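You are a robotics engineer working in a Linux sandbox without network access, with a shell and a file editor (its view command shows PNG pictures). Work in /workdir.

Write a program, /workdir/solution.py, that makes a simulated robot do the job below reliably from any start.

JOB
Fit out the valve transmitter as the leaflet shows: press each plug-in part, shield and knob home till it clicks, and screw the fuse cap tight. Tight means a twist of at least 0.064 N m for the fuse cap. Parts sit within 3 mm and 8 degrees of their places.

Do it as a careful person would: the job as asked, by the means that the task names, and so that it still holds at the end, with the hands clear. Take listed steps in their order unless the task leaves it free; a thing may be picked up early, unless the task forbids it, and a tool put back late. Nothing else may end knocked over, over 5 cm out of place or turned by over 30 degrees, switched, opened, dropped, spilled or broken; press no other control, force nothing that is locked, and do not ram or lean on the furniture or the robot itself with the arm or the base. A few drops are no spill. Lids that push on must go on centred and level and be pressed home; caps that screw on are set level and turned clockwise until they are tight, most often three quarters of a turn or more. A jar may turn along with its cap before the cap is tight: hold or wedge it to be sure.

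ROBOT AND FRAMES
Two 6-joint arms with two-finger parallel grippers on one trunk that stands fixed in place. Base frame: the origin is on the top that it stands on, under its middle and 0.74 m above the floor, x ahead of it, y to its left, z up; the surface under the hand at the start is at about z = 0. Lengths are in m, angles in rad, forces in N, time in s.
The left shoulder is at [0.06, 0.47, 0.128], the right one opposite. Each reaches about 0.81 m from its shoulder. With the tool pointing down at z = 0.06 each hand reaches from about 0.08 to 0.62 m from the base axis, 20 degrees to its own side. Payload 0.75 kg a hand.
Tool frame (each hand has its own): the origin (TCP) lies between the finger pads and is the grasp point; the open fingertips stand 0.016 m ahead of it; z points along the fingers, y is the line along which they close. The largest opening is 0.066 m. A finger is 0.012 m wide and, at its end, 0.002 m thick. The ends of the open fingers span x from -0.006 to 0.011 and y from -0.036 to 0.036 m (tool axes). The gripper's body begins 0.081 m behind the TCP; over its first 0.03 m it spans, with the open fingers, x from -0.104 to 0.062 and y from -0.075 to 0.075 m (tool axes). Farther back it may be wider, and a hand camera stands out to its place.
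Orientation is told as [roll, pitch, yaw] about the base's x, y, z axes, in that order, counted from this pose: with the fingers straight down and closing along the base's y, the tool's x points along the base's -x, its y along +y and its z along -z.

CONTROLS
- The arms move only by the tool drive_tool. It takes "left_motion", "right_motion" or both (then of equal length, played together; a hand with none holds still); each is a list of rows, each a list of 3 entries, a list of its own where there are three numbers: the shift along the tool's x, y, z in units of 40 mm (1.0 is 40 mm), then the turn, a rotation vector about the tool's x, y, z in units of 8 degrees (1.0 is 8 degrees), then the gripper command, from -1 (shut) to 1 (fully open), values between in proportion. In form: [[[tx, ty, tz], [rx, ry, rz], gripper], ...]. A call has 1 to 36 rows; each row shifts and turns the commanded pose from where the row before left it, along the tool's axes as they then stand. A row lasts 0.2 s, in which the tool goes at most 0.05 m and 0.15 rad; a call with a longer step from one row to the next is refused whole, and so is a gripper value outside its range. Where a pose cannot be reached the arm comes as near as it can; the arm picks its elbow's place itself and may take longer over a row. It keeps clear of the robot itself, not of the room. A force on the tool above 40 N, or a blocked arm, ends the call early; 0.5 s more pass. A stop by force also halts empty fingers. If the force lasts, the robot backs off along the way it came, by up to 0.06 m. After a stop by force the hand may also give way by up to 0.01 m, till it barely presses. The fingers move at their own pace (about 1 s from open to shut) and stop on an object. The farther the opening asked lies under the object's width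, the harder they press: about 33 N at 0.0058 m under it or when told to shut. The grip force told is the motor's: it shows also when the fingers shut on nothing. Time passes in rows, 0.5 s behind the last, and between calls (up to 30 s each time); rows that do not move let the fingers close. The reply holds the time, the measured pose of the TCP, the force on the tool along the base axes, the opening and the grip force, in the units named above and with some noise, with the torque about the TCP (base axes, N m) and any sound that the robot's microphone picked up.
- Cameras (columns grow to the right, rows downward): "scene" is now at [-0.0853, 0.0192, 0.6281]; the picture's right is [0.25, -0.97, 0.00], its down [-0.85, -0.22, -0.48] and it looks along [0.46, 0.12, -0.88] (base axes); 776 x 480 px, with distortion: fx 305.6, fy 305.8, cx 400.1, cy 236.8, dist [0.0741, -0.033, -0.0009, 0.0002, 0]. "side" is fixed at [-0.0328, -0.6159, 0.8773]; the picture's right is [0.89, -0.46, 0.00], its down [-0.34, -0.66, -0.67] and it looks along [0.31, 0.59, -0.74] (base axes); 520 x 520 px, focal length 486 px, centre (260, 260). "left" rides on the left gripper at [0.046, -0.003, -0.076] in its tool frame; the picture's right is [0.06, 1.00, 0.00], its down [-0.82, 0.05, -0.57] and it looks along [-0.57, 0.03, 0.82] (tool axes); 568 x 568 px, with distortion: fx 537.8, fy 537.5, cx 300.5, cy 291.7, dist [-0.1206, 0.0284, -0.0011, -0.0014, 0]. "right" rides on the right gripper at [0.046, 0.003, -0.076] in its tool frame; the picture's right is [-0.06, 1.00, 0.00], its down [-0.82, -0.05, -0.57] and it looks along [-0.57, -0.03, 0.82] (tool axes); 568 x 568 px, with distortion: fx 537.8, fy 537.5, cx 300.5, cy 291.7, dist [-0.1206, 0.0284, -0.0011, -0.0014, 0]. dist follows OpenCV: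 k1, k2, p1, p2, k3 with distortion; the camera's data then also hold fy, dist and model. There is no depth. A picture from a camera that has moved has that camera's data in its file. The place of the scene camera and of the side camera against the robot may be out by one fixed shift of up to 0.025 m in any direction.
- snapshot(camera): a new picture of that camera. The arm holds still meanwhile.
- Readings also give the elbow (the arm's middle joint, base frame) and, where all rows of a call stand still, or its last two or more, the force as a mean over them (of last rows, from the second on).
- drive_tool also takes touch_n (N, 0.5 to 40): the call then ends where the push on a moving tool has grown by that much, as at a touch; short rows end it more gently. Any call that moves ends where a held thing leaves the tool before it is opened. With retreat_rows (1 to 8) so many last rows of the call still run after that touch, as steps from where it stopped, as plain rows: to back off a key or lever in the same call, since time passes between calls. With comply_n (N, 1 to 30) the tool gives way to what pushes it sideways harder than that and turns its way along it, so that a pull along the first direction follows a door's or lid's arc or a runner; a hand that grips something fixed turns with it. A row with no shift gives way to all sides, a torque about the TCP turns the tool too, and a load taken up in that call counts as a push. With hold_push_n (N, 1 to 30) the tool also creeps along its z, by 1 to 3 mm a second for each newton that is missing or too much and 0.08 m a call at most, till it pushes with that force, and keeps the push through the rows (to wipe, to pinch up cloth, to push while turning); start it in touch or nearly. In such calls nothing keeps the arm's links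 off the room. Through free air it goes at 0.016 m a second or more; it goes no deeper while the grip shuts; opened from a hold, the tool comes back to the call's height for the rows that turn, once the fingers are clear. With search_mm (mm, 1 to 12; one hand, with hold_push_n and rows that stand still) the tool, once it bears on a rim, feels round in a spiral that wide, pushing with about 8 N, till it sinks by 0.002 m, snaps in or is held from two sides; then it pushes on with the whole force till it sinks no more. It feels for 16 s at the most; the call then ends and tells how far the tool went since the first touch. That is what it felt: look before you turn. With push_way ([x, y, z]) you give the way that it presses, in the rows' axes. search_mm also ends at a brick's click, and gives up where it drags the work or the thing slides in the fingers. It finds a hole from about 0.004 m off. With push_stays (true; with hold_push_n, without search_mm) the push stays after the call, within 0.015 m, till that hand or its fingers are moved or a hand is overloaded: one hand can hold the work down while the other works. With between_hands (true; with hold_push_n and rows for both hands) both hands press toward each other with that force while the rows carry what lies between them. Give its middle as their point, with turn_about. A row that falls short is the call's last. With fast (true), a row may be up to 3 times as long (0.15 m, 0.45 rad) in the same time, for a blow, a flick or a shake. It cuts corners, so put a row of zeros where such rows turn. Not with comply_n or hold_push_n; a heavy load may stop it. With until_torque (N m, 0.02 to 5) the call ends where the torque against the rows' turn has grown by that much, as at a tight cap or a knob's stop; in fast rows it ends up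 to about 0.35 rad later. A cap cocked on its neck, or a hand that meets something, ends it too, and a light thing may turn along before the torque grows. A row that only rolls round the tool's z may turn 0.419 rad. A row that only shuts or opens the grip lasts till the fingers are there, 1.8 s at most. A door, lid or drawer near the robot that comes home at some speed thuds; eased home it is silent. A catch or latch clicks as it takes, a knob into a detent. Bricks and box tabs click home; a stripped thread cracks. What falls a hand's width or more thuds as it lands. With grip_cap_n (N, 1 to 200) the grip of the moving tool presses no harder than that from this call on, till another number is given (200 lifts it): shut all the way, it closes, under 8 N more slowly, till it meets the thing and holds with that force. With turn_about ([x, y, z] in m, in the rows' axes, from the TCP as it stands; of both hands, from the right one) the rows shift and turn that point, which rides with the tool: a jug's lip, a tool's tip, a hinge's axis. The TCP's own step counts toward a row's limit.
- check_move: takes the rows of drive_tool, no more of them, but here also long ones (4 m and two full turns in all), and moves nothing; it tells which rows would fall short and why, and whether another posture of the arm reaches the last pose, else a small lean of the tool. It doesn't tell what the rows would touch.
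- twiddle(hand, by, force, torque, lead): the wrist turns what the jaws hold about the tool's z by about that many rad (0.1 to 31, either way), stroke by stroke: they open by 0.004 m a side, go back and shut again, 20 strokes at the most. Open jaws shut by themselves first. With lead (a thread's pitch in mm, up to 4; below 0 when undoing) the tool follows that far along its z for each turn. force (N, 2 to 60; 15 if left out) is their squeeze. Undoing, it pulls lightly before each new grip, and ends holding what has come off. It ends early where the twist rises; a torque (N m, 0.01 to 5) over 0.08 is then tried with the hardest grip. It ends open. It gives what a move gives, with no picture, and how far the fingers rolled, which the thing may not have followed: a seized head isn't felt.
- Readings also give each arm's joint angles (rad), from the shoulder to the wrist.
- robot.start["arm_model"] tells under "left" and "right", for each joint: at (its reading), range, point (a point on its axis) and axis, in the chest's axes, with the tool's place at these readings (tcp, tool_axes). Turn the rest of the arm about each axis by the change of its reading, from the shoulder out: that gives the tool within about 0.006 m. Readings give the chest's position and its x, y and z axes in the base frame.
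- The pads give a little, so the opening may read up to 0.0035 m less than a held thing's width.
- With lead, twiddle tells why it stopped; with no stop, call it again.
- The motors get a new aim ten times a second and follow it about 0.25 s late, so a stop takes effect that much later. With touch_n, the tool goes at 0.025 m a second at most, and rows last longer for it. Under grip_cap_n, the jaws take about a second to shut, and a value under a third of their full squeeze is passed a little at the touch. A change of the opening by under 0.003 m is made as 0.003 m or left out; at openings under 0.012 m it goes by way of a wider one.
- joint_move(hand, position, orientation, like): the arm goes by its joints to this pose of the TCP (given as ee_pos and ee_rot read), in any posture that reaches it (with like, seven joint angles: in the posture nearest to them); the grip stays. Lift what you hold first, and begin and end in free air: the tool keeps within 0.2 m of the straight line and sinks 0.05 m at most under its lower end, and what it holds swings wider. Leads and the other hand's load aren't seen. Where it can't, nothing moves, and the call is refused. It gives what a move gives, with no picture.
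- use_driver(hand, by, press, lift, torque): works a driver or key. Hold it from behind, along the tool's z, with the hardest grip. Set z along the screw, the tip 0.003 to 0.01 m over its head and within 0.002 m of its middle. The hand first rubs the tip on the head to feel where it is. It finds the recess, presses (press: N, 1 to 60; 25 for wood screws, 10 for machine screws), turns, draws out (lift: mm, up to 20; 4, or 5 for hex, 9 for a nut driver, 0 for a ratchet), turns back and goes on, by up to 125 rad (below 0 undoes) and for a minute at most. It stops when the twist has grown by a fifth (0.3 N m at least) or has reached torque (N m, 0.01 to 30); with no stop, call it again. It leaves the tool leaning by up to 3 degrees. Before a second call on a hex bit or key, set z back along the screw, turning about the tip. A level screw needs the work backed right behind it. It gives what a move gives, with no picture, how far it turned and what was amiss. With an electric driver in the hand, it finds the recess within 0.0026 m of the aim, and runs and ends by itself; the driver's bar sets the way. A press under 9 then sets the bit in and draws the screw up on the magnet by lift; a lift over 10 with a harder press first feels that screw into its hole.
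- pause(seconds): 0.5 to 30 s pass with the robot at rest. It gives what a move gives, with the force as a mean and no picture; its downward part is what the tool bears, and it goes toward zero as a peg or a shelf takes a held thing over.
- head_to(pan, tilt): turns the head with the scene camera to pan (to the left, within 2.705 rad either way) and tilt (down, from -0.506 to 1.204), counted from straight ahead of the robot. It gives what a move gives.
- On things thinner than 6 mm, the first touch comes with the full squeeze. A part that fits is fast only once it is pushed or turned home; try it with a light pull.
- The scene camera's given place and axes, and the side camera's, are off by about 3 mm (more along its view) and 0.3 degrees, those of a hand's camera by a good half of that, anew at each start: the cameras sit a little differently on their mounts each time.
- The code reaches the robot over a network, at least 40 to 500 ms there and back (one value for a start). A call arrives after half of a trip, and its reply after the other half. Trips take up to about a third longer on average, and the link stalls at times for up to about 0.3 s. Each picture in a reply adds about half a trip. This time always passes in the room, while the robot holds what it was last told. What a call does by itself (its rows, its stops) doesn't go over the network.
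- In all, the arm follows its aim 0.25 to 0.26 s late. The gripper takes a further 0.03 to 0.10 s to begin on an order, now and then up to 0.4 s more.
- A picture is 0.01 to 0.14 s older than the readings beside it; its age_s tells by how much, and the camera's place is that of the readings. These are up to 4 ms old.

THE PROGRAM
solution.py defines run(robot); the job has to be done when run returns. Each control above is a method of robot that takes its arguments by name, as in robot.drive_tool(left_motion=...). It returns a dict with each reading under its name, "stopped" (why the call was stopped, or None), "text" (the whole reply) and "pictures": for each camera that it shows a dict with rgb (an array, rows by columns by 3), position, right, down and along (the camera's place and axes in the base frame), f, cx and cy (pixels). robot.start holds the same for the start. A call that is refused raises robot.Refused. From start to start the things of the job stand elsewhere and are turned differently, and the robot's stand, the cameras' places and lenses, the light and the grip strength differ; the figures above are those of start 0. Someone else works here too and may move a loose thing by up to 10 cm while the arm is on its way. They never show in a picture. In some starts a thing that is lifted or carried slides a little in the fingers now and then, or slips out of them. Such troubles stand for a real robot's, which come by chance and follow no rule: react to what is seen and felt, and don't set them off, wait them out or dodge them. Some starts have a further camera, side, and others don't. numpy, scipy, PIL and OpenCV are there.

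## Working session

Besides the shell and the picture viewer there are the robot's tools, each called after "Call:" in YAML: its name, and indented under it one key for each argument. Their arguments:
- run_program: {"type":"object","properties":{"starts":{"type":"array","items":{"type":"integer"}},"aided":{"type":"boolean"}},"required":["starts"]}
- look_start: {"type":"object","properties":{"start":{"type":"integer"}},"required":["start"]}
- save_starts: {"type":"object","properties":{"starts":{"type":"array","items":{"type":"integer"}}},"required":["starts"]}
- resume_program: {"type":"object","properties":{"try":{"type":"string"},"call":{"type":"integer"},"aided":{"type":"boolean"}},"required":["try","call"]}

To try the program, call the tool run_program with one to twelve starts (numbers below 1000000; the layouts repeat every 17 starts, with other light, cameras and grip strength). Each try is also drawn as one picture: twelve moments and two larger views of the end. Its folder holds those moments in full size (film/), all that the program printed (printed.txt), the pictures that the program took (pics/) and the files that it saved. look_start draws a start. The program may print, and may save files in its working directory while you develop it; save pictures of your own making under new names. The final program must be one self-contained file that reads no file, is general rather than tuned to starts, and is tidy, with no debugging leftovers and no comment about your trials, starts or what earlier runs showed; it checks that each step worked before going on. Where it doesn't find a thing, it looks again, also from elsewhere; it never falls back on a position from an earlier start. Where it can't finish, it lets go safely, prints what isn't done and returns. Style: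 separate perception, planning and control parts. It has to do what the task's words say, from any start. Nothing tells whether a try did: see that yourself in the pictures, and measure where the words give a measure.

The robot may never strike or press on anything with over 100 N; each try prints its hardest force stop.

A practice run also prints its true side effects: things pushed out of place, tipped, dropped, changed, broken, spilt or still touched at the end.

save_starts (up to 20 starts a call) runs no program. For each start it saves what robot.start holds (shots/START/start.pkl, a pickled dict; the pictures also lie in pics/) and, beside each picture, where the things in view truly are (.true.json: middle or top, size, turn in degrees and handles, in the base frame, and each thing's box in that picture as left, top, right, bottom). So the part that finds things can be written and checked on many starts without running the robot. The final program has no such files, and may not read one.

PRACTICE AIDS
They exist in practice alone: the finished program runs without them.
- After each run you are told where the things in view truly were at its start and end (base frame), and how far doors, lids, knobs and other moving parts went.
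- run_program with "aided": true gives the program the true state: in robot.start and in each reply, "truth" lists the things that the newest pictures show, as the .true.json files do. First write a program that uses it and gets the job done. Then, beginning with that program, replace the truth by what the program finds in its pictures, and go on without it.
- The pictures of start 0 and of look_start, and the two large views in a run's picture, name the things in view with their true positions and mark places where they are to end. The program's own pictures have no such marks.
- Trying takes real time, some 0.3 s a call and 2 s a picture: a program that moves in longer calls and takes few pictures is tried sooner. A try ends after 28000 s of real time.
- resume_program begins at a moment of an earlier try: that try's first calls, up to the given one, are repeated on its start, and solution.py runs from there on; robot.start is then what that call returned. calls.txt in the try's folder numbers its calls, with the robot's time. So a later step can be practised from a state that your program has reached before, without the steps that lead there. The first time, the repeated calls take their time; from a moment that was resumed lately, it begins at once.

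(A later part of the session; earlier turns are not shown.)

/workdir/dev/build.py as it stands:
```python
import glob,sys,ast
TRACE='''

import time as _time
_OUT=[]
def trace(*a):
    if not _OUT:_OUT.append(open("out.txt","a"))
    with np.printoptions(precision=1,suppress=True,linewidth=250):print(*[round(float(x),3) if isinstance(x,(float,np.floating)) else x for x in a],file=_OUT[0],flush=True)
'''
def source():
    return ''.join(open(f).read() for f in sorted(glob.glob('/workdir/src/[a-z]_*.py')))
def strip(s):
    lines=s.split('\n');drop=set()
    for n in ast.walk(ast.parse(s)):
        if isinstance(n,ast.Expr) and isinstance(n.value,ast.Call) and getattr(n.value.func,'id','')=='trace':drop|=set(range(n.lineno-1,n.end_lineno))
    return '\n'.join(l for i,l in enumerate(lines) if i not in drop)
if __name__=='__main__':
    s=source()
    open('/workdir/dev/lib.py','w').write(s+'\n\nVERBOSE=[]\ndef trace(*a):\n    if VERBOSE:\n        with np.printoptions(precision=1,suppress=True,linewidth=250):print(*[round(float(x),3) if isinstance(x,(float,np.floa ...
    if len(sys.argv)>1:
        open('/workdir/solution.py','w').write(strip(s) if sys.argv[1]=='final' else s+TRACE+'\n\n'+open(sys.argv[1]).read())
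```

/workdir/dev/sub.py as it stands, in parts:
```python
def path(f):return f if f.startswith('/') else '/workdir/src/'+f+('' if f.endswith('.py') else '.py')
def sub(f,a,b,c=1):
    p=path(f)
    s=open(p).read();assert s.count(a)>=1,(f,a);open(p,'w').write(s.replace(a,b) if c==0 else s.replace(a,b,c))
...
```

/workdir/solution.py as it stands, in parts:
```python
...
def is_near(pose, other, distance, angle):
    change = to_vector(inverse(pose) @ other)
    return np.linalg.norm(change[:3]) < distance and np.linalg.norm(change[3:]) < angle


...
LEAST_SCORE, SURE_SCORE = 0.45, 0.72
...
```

```bash
cd /workdir && cat src/t_crew.py src/r_arm.py
```

```text
# ======================================================================
# Control: moving about and looking
# ======================================================================

TRAVEL_HEIGHT = 0.026


class Trouble(Exception):
    """A step did not work out."""


MISHAPS = (Trouble, ValueError)     # the second where the readings leave a computation without an answer


class Crew:
    """Both arms, with their cameras, at the bench."""

    def __init__(self, robot):
        self.robot = robot
        self.bench = Bench()
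        self.arms = {side: Arm(robot, side) for side in SIDES}
        self.last_pictures = {}

    def space(self, side, without=(), height=None, other_q=None):
        """An arm's free space; unless told otherwise it keeps above whatever may lie on the table unseen."""
        arm, other = self.arms[side], self.arms[OTHER_SIDE[side]]
        if height is None:
            height = TRAVEL_HEIGHT if self.bench.surveyed else UNKNOWN_HEIGHT
        other_q = other.q if other_q is None else other_q
        return FreeSpace(arm.kinematics, arm.offsets, height, self.bench.solids(without), other_q)

    def travel(self, side, goal, load=NO_LOAD, without=()):
        arm = self.arms[side]
        opening = arm.opening
        if np.isnan(goal).any():
            raise Trouble("the %s arm does not reach" % side)
        for _ in range(3):
            space = self.space(side, without)
            start = np.clip(arm.q, space.low + 0.002, space.high - 0.002)
            corners = PathFinder(space, start, goal, arm.opening, load).find()
            if corners is None:
                raise Trouble("no free way for the %s arm" % side)
            stopped = arm.follow(np.concatenate([joint_line(a, b) for a, b in zip(corners, corners[1:])]))
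            trace("travel", side, len(corners), stopped, (arm.q - goal) * 1e3)
            if len(load) and arm.opening < opening - 0.004:
                raise Trouble("the %s hand has lost its load" % side)
            if not stopped and np.abs(arm.q - goal).max() < 0.04:
                return
            arm.relax()
        raise Trouble("the %s arm does not get through" % side)

    def park(self, side):
        if joint_distance(self.arms[side].q, PARKED[side]) > 0.15:
            self.travel(side, PARKED[side])

    def snap(self, side):
        arm, reply = self.arms[side], self.robot.snapshot(camera=side)
        arm.listen(reply)
        picture = Picture(reply["pictures"][side], side, arm.read_q, arm.opening)
        self.bench.calibration.place(picture)
        self.bench.note_table_colour(picture)
        self.last_pictures[side] = picture
        return picture

    def tour(self, side, postures):
        """Takes a picture in each of the postures that the arm gets to."""
        pictures = []
        for q in nearest_first(self.arms[side].q, postures):
            try:
                self.park(OTHER_SIDE[side])
                self.travel(side, q)
                self.arms[side].open_to(FULL_OPENING)
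                pictures.append(self.snap(side))
            except Trouble:
                continue
        return pictures

    def head_picture(self, pan, tilt):
        self.robot.head_to(pan=pan, tilt=tilt)
        return Picture(self.robot.snapshot(camera="scene")["pictures"]["scene"])

    def find_fixtures(self):
        """Finds the chassis and the leaflet with the head's camera."""
        mounts = {side: inverse(arm.read_pose) @ camera_pose(self.robot.start["pictures"][side])
                  for side, arm in self.arms.items()}
        for side, arm in self.arms.items():
            arm.relax()
            self.park(side)
        for pan, tilt in ((0.04, 0.85), (0.25, 0.95), (-0.2, 0.75), (0.0, 1.05)):
            picture = self.head_picture(pan, tilt)
            chassis = find_chassis(picture)
            if chassis is None:
                continue
            anchor_head_picture(picture, chassis)
            leaflet = find_leaflet(picture, chassis)
            if leaflet is not None:
                self.bench.calibration, self.bench.leaflet = Calibration(mounts, chassis), leaflet
                return
        raise Trouble("the transmitter and its leaflet are not to be seen")

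    def calibrate(self):
        """Looks at the chassis from many sides to learn where the hands really are; gives the pictures."""
        bench, pictures, lacking = self.bench, [], SIDES
        leaflet_from_chassis = inverse(bench.chassis) @ bench.leaflet
        for _ in range(3):
            for side in lacking:
                taken = [PARKED[side]] + [picture.read_q for picture in pictures if picture.side == side]
                self.park(OTHER_SIDE[side])
                views = calibration_views(self.space(side), bench.calibration.mounts[side], bench.chassis, 9, taken)
                pictures += self.tour(side, views)
            agreeing = bench.calibration.learn(pictures)
            trace("calibration", agreeing, to_vector(bench.chassis) * 1e3, bench.calibration.numbers[3:] * 1e3)
            lacking = [side for side in SIDES if agreeing[side] < 7]
            if not lacking:
                bench.leaflet = bench.chassis @ leaflet_from_chassis
                for side, arm in self.arms.items():
                    arm.offsets, arm.kinematics = bench.calibration.offsets[side], bench.calibration.kinematics[side]
                return pictures
        raise Trouble("the hand cameras do not agree on where the transmitter is")

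    def scan(self, points, times, earlier=()):
        """Takes pictures from above until each of the points has been seen so many times."""
        bench, views, sights = self.bench, [], []
        wanted = np.full(len(points), times)
        for picture in earlier:
            wanted -= in_sight(picture, picture.pose[None], points, bench.screens())[0]
        targets = np.unique(np.round(points[:, :2] / 0.08), axis=0) * 0.08
        cameras = np.concatenate([camera_ring((x, y, 0), (0.33,), (0, 20), 4, 6) for x, y in targets])
        for side in SIDES:
            space = self.space(side, (), UNKNOWN_HEIGHT, PARKED[OTHER_SIDE[side]])
            own = cameras[cameras[:, Y, 3] * np.sign(SHOULDER[side][Y]) > -0.05]
            poses, postures = reachable_views(space, bench.calibration.mounts[side], own)
            views += [(pose, (side, q)) for pose, q in zip(poses, postures)]
            lens = self.last_pictures[side]
            lens.opening = FULL_OPENING
            lens.block_fingers(bench.calibration.mounts[side])
            sights.append(in_sight(lens, poses, points, bench.screens()))
        chosen = covering_views(views, np.concatenate(sights), wanted, 8)
        order = sorted(SIDES, key=lambda side: -joint_distance(self.arms[side].q, PARKED[side]))
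        return [picture for side in order for picture in self.tour(side, [q for s, q in chosen if s == side])]

    def look_closely(self, point, direction, screens):
        """A close picture of a point from about a direction, in a list; empty if none can be had."""
        spaces = [self.space(side, (), UNKNOWN_HEIGHT, PARKED[OTHER_SIDE[side]]) for side in SIDES]
        postures = {side: arm.q for side, arm in self.arms.items()}
        view = close_view(spaces, self.bench.calibration.mounts, point, direction, screens, postures)
        return self.tour(view[0], [view[1]]) if view else []

    def examine(self, part, earlier=()):
        """Looks closely at a part from two sides, to see whether it is there and which end is its foot."""
        screens, pictures = self.bench.screens_round(part), list(earlier)
        ways = unit((part.middle - self.bench.chassis[:3, 3]) * (1, 1, 0)) if part.is_upright else part.pose[:3, Z]
        for height, way in ((-0.002, -1), ((part.kind.height + 2) * MM, 1)):
            end = part.sight if part.is_upright else (part.pose @ (0, 0, height, 1))[:3] + part.sight - part.middle
            direction = unit(way * ways + (0.8 if part.kind.name == "shield" else 2) * UP)
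            pictures += self.look_closely(end, direction, screens)
        seen, lead = relocate(part, pictures, screens), 1
        if seen.score < SURE_SCORE:
            rival = (find_toppled if part.posture == "racked" else find_near)(part, pictures, self.bench)
            seen = rival if rival.score > seen.score + 0.15 else seen
        if seen.posture != "racked" and (seen.posture != "standing" or part.kind.lies or part.certainty == 0):
            seen, lead = right_way_round(seen, pictures, screens)
        trace("PIC", "examine", pictures, [(part.kind.outline, seen.pose), (part.kind.marks, seen.pose)])
        trace("   examine", part.kind.name, seen.score, len(pictures))
        if seen.score < LEAST_SCORE:
            self.bench.write_off(part)
        else:
            part.pose, part.posture, part.score, part.certainty = seen.pose, seen.posture, 1.0, min(2 * abs(lead), 1)

    def is_seated(self, part):
        """Looks whether a part stands where it should on the chassis."""
        screens = self.bench.screens_round(part)
        for bearing in (np.pi, 2.0, -2.0):
            pictures = self.look_closely(part.top, unit(spin(Z, bearing)[:3, X] + UP), screens)
            prior = pose_prior(part.kind, part.pose, part.pose, (0.001, 0.001, 0.002, 0.03, 0.03, 0.03))
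            pose, seen = fit_views(pictures, part.kind.outline, part.pose, prior, (3, 2, 1.4, 1), screens)
            score = likeness(part.kind, pictures, seen, screens)
            trace("PIC", "seated", pictures, [(part.kind.outline, pose)])
            trace("   seated", part.kind.name, score, to_vector(inverse(part.pose) @ pose) * 1e3)
            if score > LEAST_SCORE and is_near(part.pose, pose, 0.0028, 0.12):
                return True
        return False

    def unexplained_clicks(self):
        """How many more latches have been heard to take than there are parts known to be latched."""
        latched = sum(part.posture == "fitted" and part.seat.clicks for part in self.bench.parts)
        return sum(arm.clicks for arm in self.arms.values()) - latched

    def search(self, around=None, earlier=()):
        """Looks for the parts that are lacking near a point; without one, takes stock of the whole table afresh."""
        bench = self.bench
        points = bench.open_table(0.02)
        if around is None:
            bench.parts = [part for part in bench.parts if part.posture in ("fitted", "racked")]
            bench.surveyed = False
        else:
            points = points[np.linalg.norm((points - around)[:, :2], axis=1) < 0.17]
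        pictures = list(earlier) + self.scan(points, 2, earlier)
        view = TopView(pictures, points.min(0) - 0.02, points.max(0) + 0.02, bench.screens())
        for any_posture in (False, True) if earlier else (True,):
            bench.parts += find_parts(view, pictures, bench, any_posture)
        bench.surveyed = True
        for part in bench.loose_parts():
            if part.score < SURE_SCORE:
                self.examine(part)
        trace("search", around, len(pictures), dict(bench.lacking()), [(p.kind.name, p.posture, round(p.score, 2)) for p in bench.loose_parts()])

    def search_fixtures(self, kind, around=None):
        """Looks for a part that is lacking on top of the racks and the chassis, near a point or all over."""
        bench, screens = self.bench, self.bench.screens_round(None)
        for low, high in RACKS + [FOOTPRINT]:
            grid = np.meshgrid(*[np.arange(a + 5, b, 15) for a, b in zip(low[:2], high[:2])], high[Z] + 8)
            points = move_points(bench.chassis, np.stack(grid, -1).reshape(-1, 3) * MM)
            if around is not None:
                points = points[np.linalg.norm((points - around)[:, :2], axis=1) < 0.08]
            if len(points) and kind.name in bench.lacking():
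                pictures = self.scan(points, 5)
                view = TopView(pictures, points.min(0) - 0.025, points.max(0) + 0.025, screens, points[0, Z] - 0.008)
                part = find_askew(kind, view, pictures, bench)
                if part:
                    trace("PIC", "askew", pictures, [(part.kind.outline, part.pose), (part.kind.marks, part.pose)])
                    bench.parts.append(part)
                    self.examine(part, best_pictures(pictures, part.sight, screens, 2))
                    part.certainty = 0


# ======================================================================
# Control: one arm
# ======================================================================

ROW_SHIFT, ROW_TURN = 0.04, 8 * DEG
MAX_ROWS = 36
LEAST_SHIFT = 0.00013       # a row that shifts by less is not carried out
# For each joint: torque to the radian, its lag at rest and through friction, and how far these vary between arms.
STIFFNESS = np.array([170.0, 265.0, 250.0, 68.0, 120.0, 18.0])
LAGS = np.array([(0, -3.1, 4.9, 0, 0, 0), (2.6, 8.4, 6.2, 1.8, 3.0, 3.2)]) * 1e-3
LAG_SPREAD = np.array([(1, 1.3, 2.2, 1.5, 1.5, 0.7), (0.6, 1.3, 1.2, 0.9, 0.8, 0.5)]) * 1e-3
STICKING_PER_NM = np.array([0, 1.58, 0.36, 2.0, 0, 0]) * 1e-3
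SAG_SHARE = 0.73
STRAIGHT_ELBOW = 0.4


class Arm:
    """Moves one arm by its joints, making up for their sag and friction."""

    def __init__(self, robot, side):
        self.robot, self.side = robot, side
        self.nominal = self.kinematics = NOMINAL[side]
        self.offsets = np.zeros(6)
        self.lags, self.lag_doubt = LAGS.copy(), np.diag(LAG_SPREAD.ravel() ** 2)
        self.clicks = 0         # latches heard to take, less those heard to let go
        self.place_of_pop = np.zeros(3)
        self.note(robot.start)
        self.aim = self.read_pose
        self.grip = 1.0

    def note(self, reply):
        """Takes in the readings of a reply."""
        self.reply = reply
        turn = Rotation.from_euler("xyz", reply[self.side + "_ee_rot"]).as_matrix()
        self.read_pose = make_pose(turn, reply[self.side + "_ee_pos"]) @ FINGERS_DOWN
        angles = np.delete(reply[self.side + "_joint angles"], 2) * JOINT_SIGN[self.side]
        # The pose is read more finely than the angles, but says little about an arm that is nearly straight.
        self.read_q = self.nominal.joints(self.read_pose) if angles[2] > STRAIGHT_ELBOW else angles
        self.opening = reply[self.side + "_opening"]
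        self.listen(reply)

    def listen(self, reply):
        sounds = re.findall(r"\w+", str(reply.get("heard") or ""))
        self.clicks += sounds.count("snap") - sounds.count("pop")
        if "pop" in sounds:
            self.place_of_pop = self.tool[:3, 3]
        trace("HEARD", sounds)

    @property
    def q(self):
        return self.read_q + self.offsets

    @property
    def tool(self):
        return self.kinematics.tool(self.q)

    def joint_aim(self, q, heading=0.0, exerted=0.0):
        """The aims under which the arm is at q, with the joints going the ways of heading and exerting torques."""
        weight = self.nominal.gravity_torque(q)
        sticking = self.lags[1] + STICKING_PER_NM * np.abs(weight - exerted)
        return q - self.offsets + self.lags[0] + (exerted - SAG_SHARE * weight) / STIFFNESS + heading * sticking

    def learn_lags(self, aim, heading):
        """Refines the lags from where a slow, free move has left the joints."""
        effect = np.c_[np.eye(6), np.diag(heading)]
        wobble = 0.004 * np.linalg.inv(self.kinematics.jacobian(self.q, self.tool[:3, 3]))[:, 3:]
        noise = wobble @ wobble.T + np.diag(0.0018 ** 2 + (2 * LAGS[1] * (heading == 0)) ** 2)
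        surprise = aim - self.joint_aim(self.q, heading)
        weight = np.linalg.inv(effect @ self.lag_doubt @ effect.T + noise)
        if surprise @ weight @ surprise < 60:
            gain = self.lag_doubt @ effect.T @ weight
            self.lags += (gain @ surprise).reshape(2, 6)
            self.lag_doubt += 0.02 * np.diag(LAG_SPREAD.ravel() ** 2) - gain @ effect @ self.lag_doubt

    def relax(self):
        """Makes the present posture the commanded one, which also clears what error the rows have summed up."""
        q = self.joint_aim(self.q)
        aim = self.nominal.tool(q)
        angles = Rotation.from_matrix((aim @ FINGERS_DOWN)[:3, :3]).as_euler("xyz")
        try:
            self.note(self.robot.joint_move(hand=self.side, position=aim[:3, 3].tolist(), orientation=angles.tolist(),
                                            like=np.insert(q * JOINT_SIGN[self.side], 2, 0).tolist()))
            self.aim = aim
        except self.robot.Refused:
            trace("   relax refused")
            self.aim = self.read_pose

    def send(self, aims):
        """Plays joint aims, a row each unless the step is too long. Returns why the robot stopped early, or None."""
        poses, rows = [self.aim], []
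        for pose in self.nominal.tool(np.array(aims)):
            start, whole = poses[-1], to_vector(inverse(poses[-1]) @ pose)
            count = int(max(np.linalg.norm(whole[:3]) / 0.048, np.linalg.norm(whole[3:]) / 0.146)) + 1
            if np.linalg.norm(whole[:3]) < LEAST_SHIFT:
                pose[:3, 3] = start[:3, 3]
            poses += [blend(start, pose, (k + 1) / count) for k in range(count)]
        for before, after in zip(poses, poses[1:]):
            step = to_vector(inverse(before) @ after)
            rows.append([(step[:3] / ROW_SHIFT).tolist(), (step[3:] / ROW_TURN).tolist(), self.grip])
        for first in range(0, len(rows), MAX_ROWS):
            try:
                self.note(self.robot.drive_tool(**{self.side + "_motion": rows[first:first + MAX_ROWS]}))
                reason = self.reply["stopped"] or ("out of reach" if "out of reach" in self.reply["text"] else None)
            except self.robot.Refused as refusal:
                reason = str(refusal)
            if reason:
                trace("   STOPPED", reason)
                self.relax()
                return reason
            self.aim = poses[min(first + MAX_ROWS, len(rows))]
        return None

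    def paced(self, path, pace):
        """The postures of a path at which the rows end, easing in and out."""
        poses = self.nominal.tool(path)
        steps = inverse(poses[:-1]) @ poses[1:]
        turns = Rotation.from_matrix(steps[:, :3, :3]).magnitude()
        effort = np.max([np.linalg.norm(steps[:, :3, 3], axis=1) / ROW_SHIFT, turns / ROW_TURN * 1.1,
                         np.abs(np.diff(path, axis=0)).max(1) / 0.17], axis=0)
        done = np.r_[0, np.cumsum(effort + 1e-9)] / pace
        rows = int(np.ceil(done[-1])) + 2
        ease = np.minimum(np.minimum(np.arange(rows) + 1, rows - np.arange(rows)) / 2, 1)
        marks = np.cumsum(ease) / ease.sum() * done[-1]
        return np.array([np.interp(marks, done, column) for column in path.T]).T

    def follow(self, path, pace=0.85, learn=False):
        """Goes along closely spaced postures and comes to rest at the last."""
        postures = self.paced(np.array(path), pace)
        moves = np.diff(np.r_[[self.q], postures], axis=0)
        heading, aims = np.zeros(6), []
        for q, move in zip(postures, moves):
            heading = np.where(np.abs(move) > 1e-4, np.sign(move), heading)
            aims.append(self.joint_aim(q, heading))
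        stopped = self.send(aims + [aims[-1], self.joint_aim(postures[-1])])
        if learn and not stopped:
            self.learn_lags(aims[-1], heading)
        return stopped

    def go_straight(self, tool, pace=0.4, learn=False):
        path = straight_line(self.kinematics, self.tool, tool)
        if np.isnan(path).any():
            return "out of reach"
        return self.follow(path, pace, learn)

    def miss(self, tool, point):
        """How far a point on the tool, given in its frame, is from where it would be at that tool pose; and the turn."""
        error = to_vector(shift(*-point) @ inverse(tool) @ self.tool @ shift(*point))
        return np.r_[tool[:3, :3] @ error[:3], tool[:3, :3] @ error[3:]]

    def settle(self, tool, point=np.zeros(3), tolerance=0.001, tries=5):
        """Nudges the joints until a point on the tool is in place; says whether it got there."""
        goal = self.kinematics.joints(tool)
        for attempt in range(tries + 1):
            miss = self.miss(tool, point)
            trace("   settle", miss * 1e3, (self.q - goal) * 1e3)
            if np.linalg.norm(miss * (1, 1, 0.3, 0.03, 0.03, 0.015)) < tolerance * (1 + 0.1 * attempt):
                return True
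            if attempt == tries or np.isnan(goal).any():
                return False
            error = goal - self.q
            heading = np.where(np.abs(error) > np.maximum(0.0011, 0.25 * LAGS[1]), np.sign(error), 0)
            rest, aim = self.joint_aim(goal), self.joint_aim(goal, heading)
            if not self.send([aim, aim, aim, rest]):
                self.learn_lags(aim, heading)
        return False

    def set_grip(self, opening, **options):
        """Opens or closes the fingers; an opening of 0 grips."""
        self.grip = float(np.clip(2 * opening / FULL_OPENING - 1, -1, 1))
        self.note(self.robot.drive_tool(**{self.side + "_motion": [[[0.0] * 3, [0.0] * 3, self.grip]]}, **options))

    def open_to(self, opening):
        if abs(self.opening - opening) > 0.0015 or self.grip == -1:
            self.set_grip(opening)

    def blend_to(self, aim, rows):
        start = self.nominal.joints(self.aim)
        rows = max(rows, int(np.abs(aim - start).sum() / 0.12) + 1)
        return self.send(list(np.linspace(start, aim, rows + 1)[1:]) + [aim])

    def push(self, tool, point, force, rolling=False, sideways=np.zeros(3)):
        """Bears down with a force at a point of the base frame, going towards a tool pose."""
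        q = self.kinematics.joints(tool)
        if np.isnan(q).any():
            return "out of reach"
        jacobian = self.kinematics.jacobian(q, point)
        heading = np.clip(np.linalg.solve(jacobian, np.r_[sideways - UP, 0, 0, -rolling]) / 0.3, -1, 1)
        return self.blend_to(self.joint_aim(q, heading, -force * jacobian[Z]), 2)

    def ease_off(self):
        self.blend_to(self.joint_aim(self.q), 3)
```

```bash
cd /workdir && export OMP_NUM_THREADS=1 OPENBLAS_NUM_THREADS=1 && cat > tmp/e.py <<'EOF'
import sys;sys.path.insert(0,'dev')
from sub import sub
sub('u_handle',"""            if not (is_clear and score > LEAST_SCORE and is_near(expected, pose, 0.0035, 0.15)):""","""            if not (is_clear and evidence + score > 2 * LEAST_SCORE and is_near(expected, pose, 0.0035, 0.15)):""")
EOF
python tmp/e.py && cat dev/sub.py && grep -n "LEAST_EVIDENCE =" src/* ; diff tmp/j19f.py <(cat dev/job.py tmp/j19.py) | head; python dev/build.py tmp/j19f.py; python -c "import ast;ast.parse(open('solution.py').read())"; ls dev/resume.txt
```

```text
def path(f):return f if f.startswith('/') else '/workdir/src/'+f+('' if f.endswith('.py') else '.py')
def sub(f,a,b,c=1):
    p=path(f)
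    s=open(p).read();assert s.count(a)>=1,(f,a);open(p,'w').write(s.replace(a,b) if c==0 else s.replace(a,b,c))
def cut(f,a,b,new):
    p=path(f);s=open(p).read();i=s.index(a);j=s.index(b,i) if b else len(s);open(p,'w').write(s[:i]+new+s[j:])
src/i_detect.py:8:LEAST_EVIDENCE = 0.3
59c59
< def _devrun(robot):
---
> def run(robot):
ls: cannot access 'dev/resume.txt': No such file or directory
```

Call:
run_program:
  starts: [345,135,349,350]
  aided: true

```text
start 345: the program ran to its end; ended at 1470 s after 657 calls; force stops 0; side effects: none; picture: runs/054_start345/film.png
truly, at the start (base frame, m): anode cooler middle [0.131, 0.15, 0.009], turned -34.0 degrees; anode cooler middle [0.02, 0.346, 0.009], turned -140.0 degrees; cartridge fuse middle [0.432, -0.273, 0.019], turned -145.0 degrees; output valve middle [0.14, 0.211, 0.019], turned 82.0 degrees; output valve middle [0.235, 0.477, 0.018], turned -127.0 degrees; tank coil middle [0.564, 0.348, 0.015], turned 7.0 degrees; antenna relay middle [0.435, 0.085, 0.014], turned -169.0 degrees; small valve middle [0.41, -0.321, 0.01], turned 101.0 degrees; valve shield middle [0.381, -0.21, 0.016], turned -71.0 degrees; small valve middle [0.327, -0.353, 0.01], turned -175.0 degrees; valve shield middle [0.27, -0.343, 0.016], turned -101.0 degrees; small valve middle [0.279, -0.442, 0.01], turned -85.0 degrees; valve shield middle [0.392, -0.414, 0.016], turned -6.0 degrees; red crystal middle [0.136, -0.349, 0.005], turned -173.0 degrees; yellow crystal middle [0.151, -0.214, 0.005], turned -137.0 degrees; blue crystal middle [0.343, -0.272, 0.005], turned -104.0 degrees
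truly, at the end (base frame, m): anode cooler middle [0.131, 0.15, 0.009], turned -34.0 degrees; anode cooler middle [0.02, 0.346, 0.009], turned -140.0 degrees; cartridge fuse middle [0.432, -0.273, 0.019], turned -145.0 degrees; output valve middle [0.14, 0.211, 0.019], turned 82.0 degrees; output valve middle [0.235, 0.477, 0.018], turned -127.0 degrees; tank coil middle [0.564, 0.348, 0.015], turned 7.0 degrees; antenna relay middle [0.435, 0.085, 0.014], turned -169.0 degrees; small valve middle [0.41, -0.321, 0.01], turned 101.0 degrees; valve shield middle [0.381, -0.21, 0.016], turned -71.0 degrees; small valve middle [0.327, -0.353, 0.01], turned -175.0 degrees; valve shield middle [0.27, -0.343, 0.016], turned -101.0 degrees; small valve middle [0.279, -0.442, 0.01], turned -85.0 degrees; valve shield middle [0.392, -0.414, 0.016], turned -6.0 degrees; red crystal middle [0.236, 0.158, 0.064], turned -90.0 degrees; yellow crystal middle [0.236, 0.108, 0.064], turned 90.0 degrees; blue crystal middle [0.236, 0.058, 0.064], turned 90.0 degrees
Trying again: injected.

start 135: the program ran to its end; ended at 1714 s after 680 calls; force stops 0; side effects: none; picture: runs/054_start135/film.png
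truly, at the start (base frame, m): anode cooler middle [0.486, 0.212, 0.009], turned 150.0 degrees; anode cooler middle [0.386, 0.487, 0.009], turned -107.0 degrees; cartridge fuse middle [0.435, -0.486, 0.019], turned 52.0 degrees; output valve middle [0.247, 0.334, 0.018], turned 170.0 degrees; output valve middle [0.523, 0.341, 0.018], turned -19.0 degrees; tank coil middle [0.109, 0.195, 0.015], turned -69.0 degrees; antenna relay middle [0.38, 0.425, 0.014], turned 143.0 degrees; small valve middle [0.501, -0.473, 0.01], turned 12.0 degrees; valve shield middle [0.118, -0.093, 0.016], turned -100.0 degrees; small valve middle [0.484, -0.027, 0.01], turned 75.0 degrees; valve shield middle [0.141, -0.252, 0.016], turned -109.0 degrees; small valve middle [0.521, -0.249, 0.01], turned -123.0 degrees; valve shield middle [0.207, -0.239, 0.016], turned 88.0 degrees; red crystal middle [0.44, -0.379, 0.005], turned 81.0 degrees; yellow crystal middle [0.215, 0.028, 0.005], turned -89.0 degrees; blue crystal middle [0.433, -0.205, 0.005], turned -141.0 degrees
truly, at the end (base frame, m): anode cooler middle [0.486, 0.212, 0.009], turned 150.0 degrees; anode cooler middle [0.386, 0.487, 0.009], turned -107.0 degrees; cartridge fuse middle [0.435, -0.486, 0.019], turned 52.0 degrees; output valve middle [0.247, 0.334, 0.018], turned 170.0 degrees; output valve middle [0.523, 0.341, 0.018], turned -19.0 degrees; tank coil middle [0.109, 0.195, 0.015], turned -69.0 degrees; antenna relay middle [0.38, 0.425, 0.014], turned 143.0 degrees; small valve middle [0.501, -0.473, 0.01], turned 12.0 degrees; valve shield middle [0.118, -0.093, 0.016], turned -100.0 degrees; small valve middle [0.481, -0.055, 0.01], turned -101.0 degrees; valve shield middle [0.141, -0.252, 0.016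], turned -109.0 degrees; small valve middle [0.521, -0.249, 0.01], turned -123.0 degrees; valve shield middle [0.207, -0.239, 0.016], turned 88.0 degrees; red crystal middle [0.286, 0.108, 0.064], turned 89.0 degrees; yellow crystal middle [0.286, 0.058, 0.064], turned 90.0 degrees; blue crystal middle [0.286, 0.008, 0.064], turned 90.0 degrees
Trying again: injected.

start 349: the program ran to its end; ended at 1379 s after 606 calls; force stops 0; side effects: none; picture: runs/054_start349/film.png
truly, at the start (base frame, m): anode cooler middle [0.148, 0.187, 0.009], turned 37.0 degrees; anode cooler middle [0.214, 0.499, 0.009], turned 12.0 degrees; cartridge fuse middle [0.454, -0.398, 0.019], turned 154.0 degrees; output valve middle [0.482, 0.327, 0.018], turned 130.0 degrees; output valve middle [0.428, 0.449, 0.018], turned -161.0 degrees; tank coil middle [0.399, 0.28, 0.015], turned -75.0 degrees; antenna relay middle [0.076, 0.206, 0.014], turned 138.0 degrees; small valve middle [0.098, -0.167, 0.01], turned 6.0 degrees; valve shield middle [0.299, -0.47, 0.016], turned 70.0 degrees; small valve middle [0.476, -0.342, 0.01], turned -26.0 degrees; valve shield middle [0.144, -0.079, 0.016], turned 104.0 degrees; small valve middle [0.408, -0.33, 0.01], turned -169.0 degrees; valve shield middle [0.042, -0.315, 0.016], turned -17.0 degrees; red crystal middle [0.429, -0.141, 0.005], turned 168.0 degrees; yellow crystal middle [0.413, -0.236, 0.005], turned -93.0 degrees; blue crystal middle [0.364, -0.162, 0.005], turned 8.0 degrees
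truly, at the end (base frame, m): anode cooler middle [0.148, 0.187, 0.009], turned 37.0 degrees; anode cooler middle [0.214, 0.499, 0.009], turned 12.0 degrees; cartridge fuse middle [0.454, -0.398, 0.019], turned 154.0 degrees; output valve middle [0.482, 0.327, 0.018], turned 130.0 degrees; output valve middle [0.428, 0.449, 0.018], turned -161.0 degrees; tank coil middle [0.399, 0.28, 0.015], turned -75.0 degrees; antenna relay middle [0.076, 0.206, 0.014], turned 138.0 degrees; small valve middle [0.098, -0.167, 0.01], turned 6.0 degrees; valve shield middle [0.299, -0.47, 0.016], turned 70.0 degrees; small valve middle [0.476, -0.342, 0.01], turned -26.0 degrees; valve shield middle [0.144, -0.079, 0.016], turned 104.0 degrees; small valve middle [0.408, -0.33, 0.01], turned -169.0 degrees; valve shield middle [0.042, -0.315, 0.016], turned -17.0 degrees; red crystal middle [0.236, 0.158, 0.064], turned -90.0 degrees; yellow crystal middle [0.236, 0.108, 0.064], turned 90.0 degrees; blue crystal middle [0.236, 0.058, 0.064], turned 90.0 degrees
Trying again: injected.

start 350: the program ran to its end; ended at 1665 s after 731 calls; force stops 1, the hardest at 40 N; side effects: none; picture: runs/054_start350/film.png
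truly, at the start (base frame, m): anode cooler middle [0.133, -0.024, 0.009], turned 167.0 degrees; anode cooler middle [0.152, 0.366, 0.009], turned -40.0 degrees; cartridge fuse middle [0.215, -0.114, 0.019], turned -46.0 degrees; output valve middle [0.516, 0.473, 0.018], turned 106.0 degrees; output valve middle [0.145, 0.192, 0.018], turned -78.0 degrees; tank coil middle [0.35, 0.496, 0.015], turned 91.0 degrees; antenna relay middle [0.468, 0.289, 0.014], turned -103.0 degrees; small valve middle [0.613, -0.218, 0.01], turned -22.0 degrees; valve shield middle [0.499, -0.195, 0.016], turned -140.0 degrees; small valve middle [0.493, -0.287, 0.01], turned -18.0 degrees; valve shield middle [0.163, -0.347, 0.016], turned -136.0 degrees; small valve middle [0.479, -0.027, 0.01], turned 151.0 degrees; valve shield middle [0.213, -0.429, 0.016], turned -157.0 degrees; red crystal middle [0.212, -0.275, 0.005], turned 41.0 degrees; yellow crystal middle [0.468, -0.415, 0.005], turned -30.0 degrees; blue crystal middle [0.268, -0.488, 0.005], turned 73.0 degrees
truly, at the end (base frame, m): anode cooler middle [0.133, -0.024, 0.009], turned 167.0 degrees; anode cooler middle [0.152, 0.366, 0.009], turned -40.0 degrees; cartridge fuse middle [0.215, -0.114, 0.019], turned -46.0 degrees; output valve middle [0.516, 0.473, 0.018], turned 106.0 degrees; output valve middle [0.145, 0.192, 0.018], turned -78.0 degrees; tank coil middle [0.35, 0.496, 0.015], turned 91.0 degrees; antenna relay middle [0.468, 0.289, 0.014], turned -103.0 degrees; small valve middle [0.613, -0.218, 0.01], turned -22.0 degrees; valve shield middle [0.499, -0.195, 0.016], turned -140.0 degrees; small valve middle [0.493, -0.287, 0.01], turned -18.0 degrees; valve shield middle [0.163, -0.347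, 0.016], turned -136.0 degrees; small valve middle [0.484, -0.034, 0.01], turned -31.0 degrees; valve shield middle [0.213, -0.429, 0.016], turned -157.0 degrees; red crystal middle [0.286, 0.108, 0.064], turned -90.0 degrees; yellow crystal middle [0.286, 0.058, 0.064], turned 90.0 degrees; blue crystal middle [0.286, 0.008, 0.064], turned 90.0 degrees
Trying again: injected.
```

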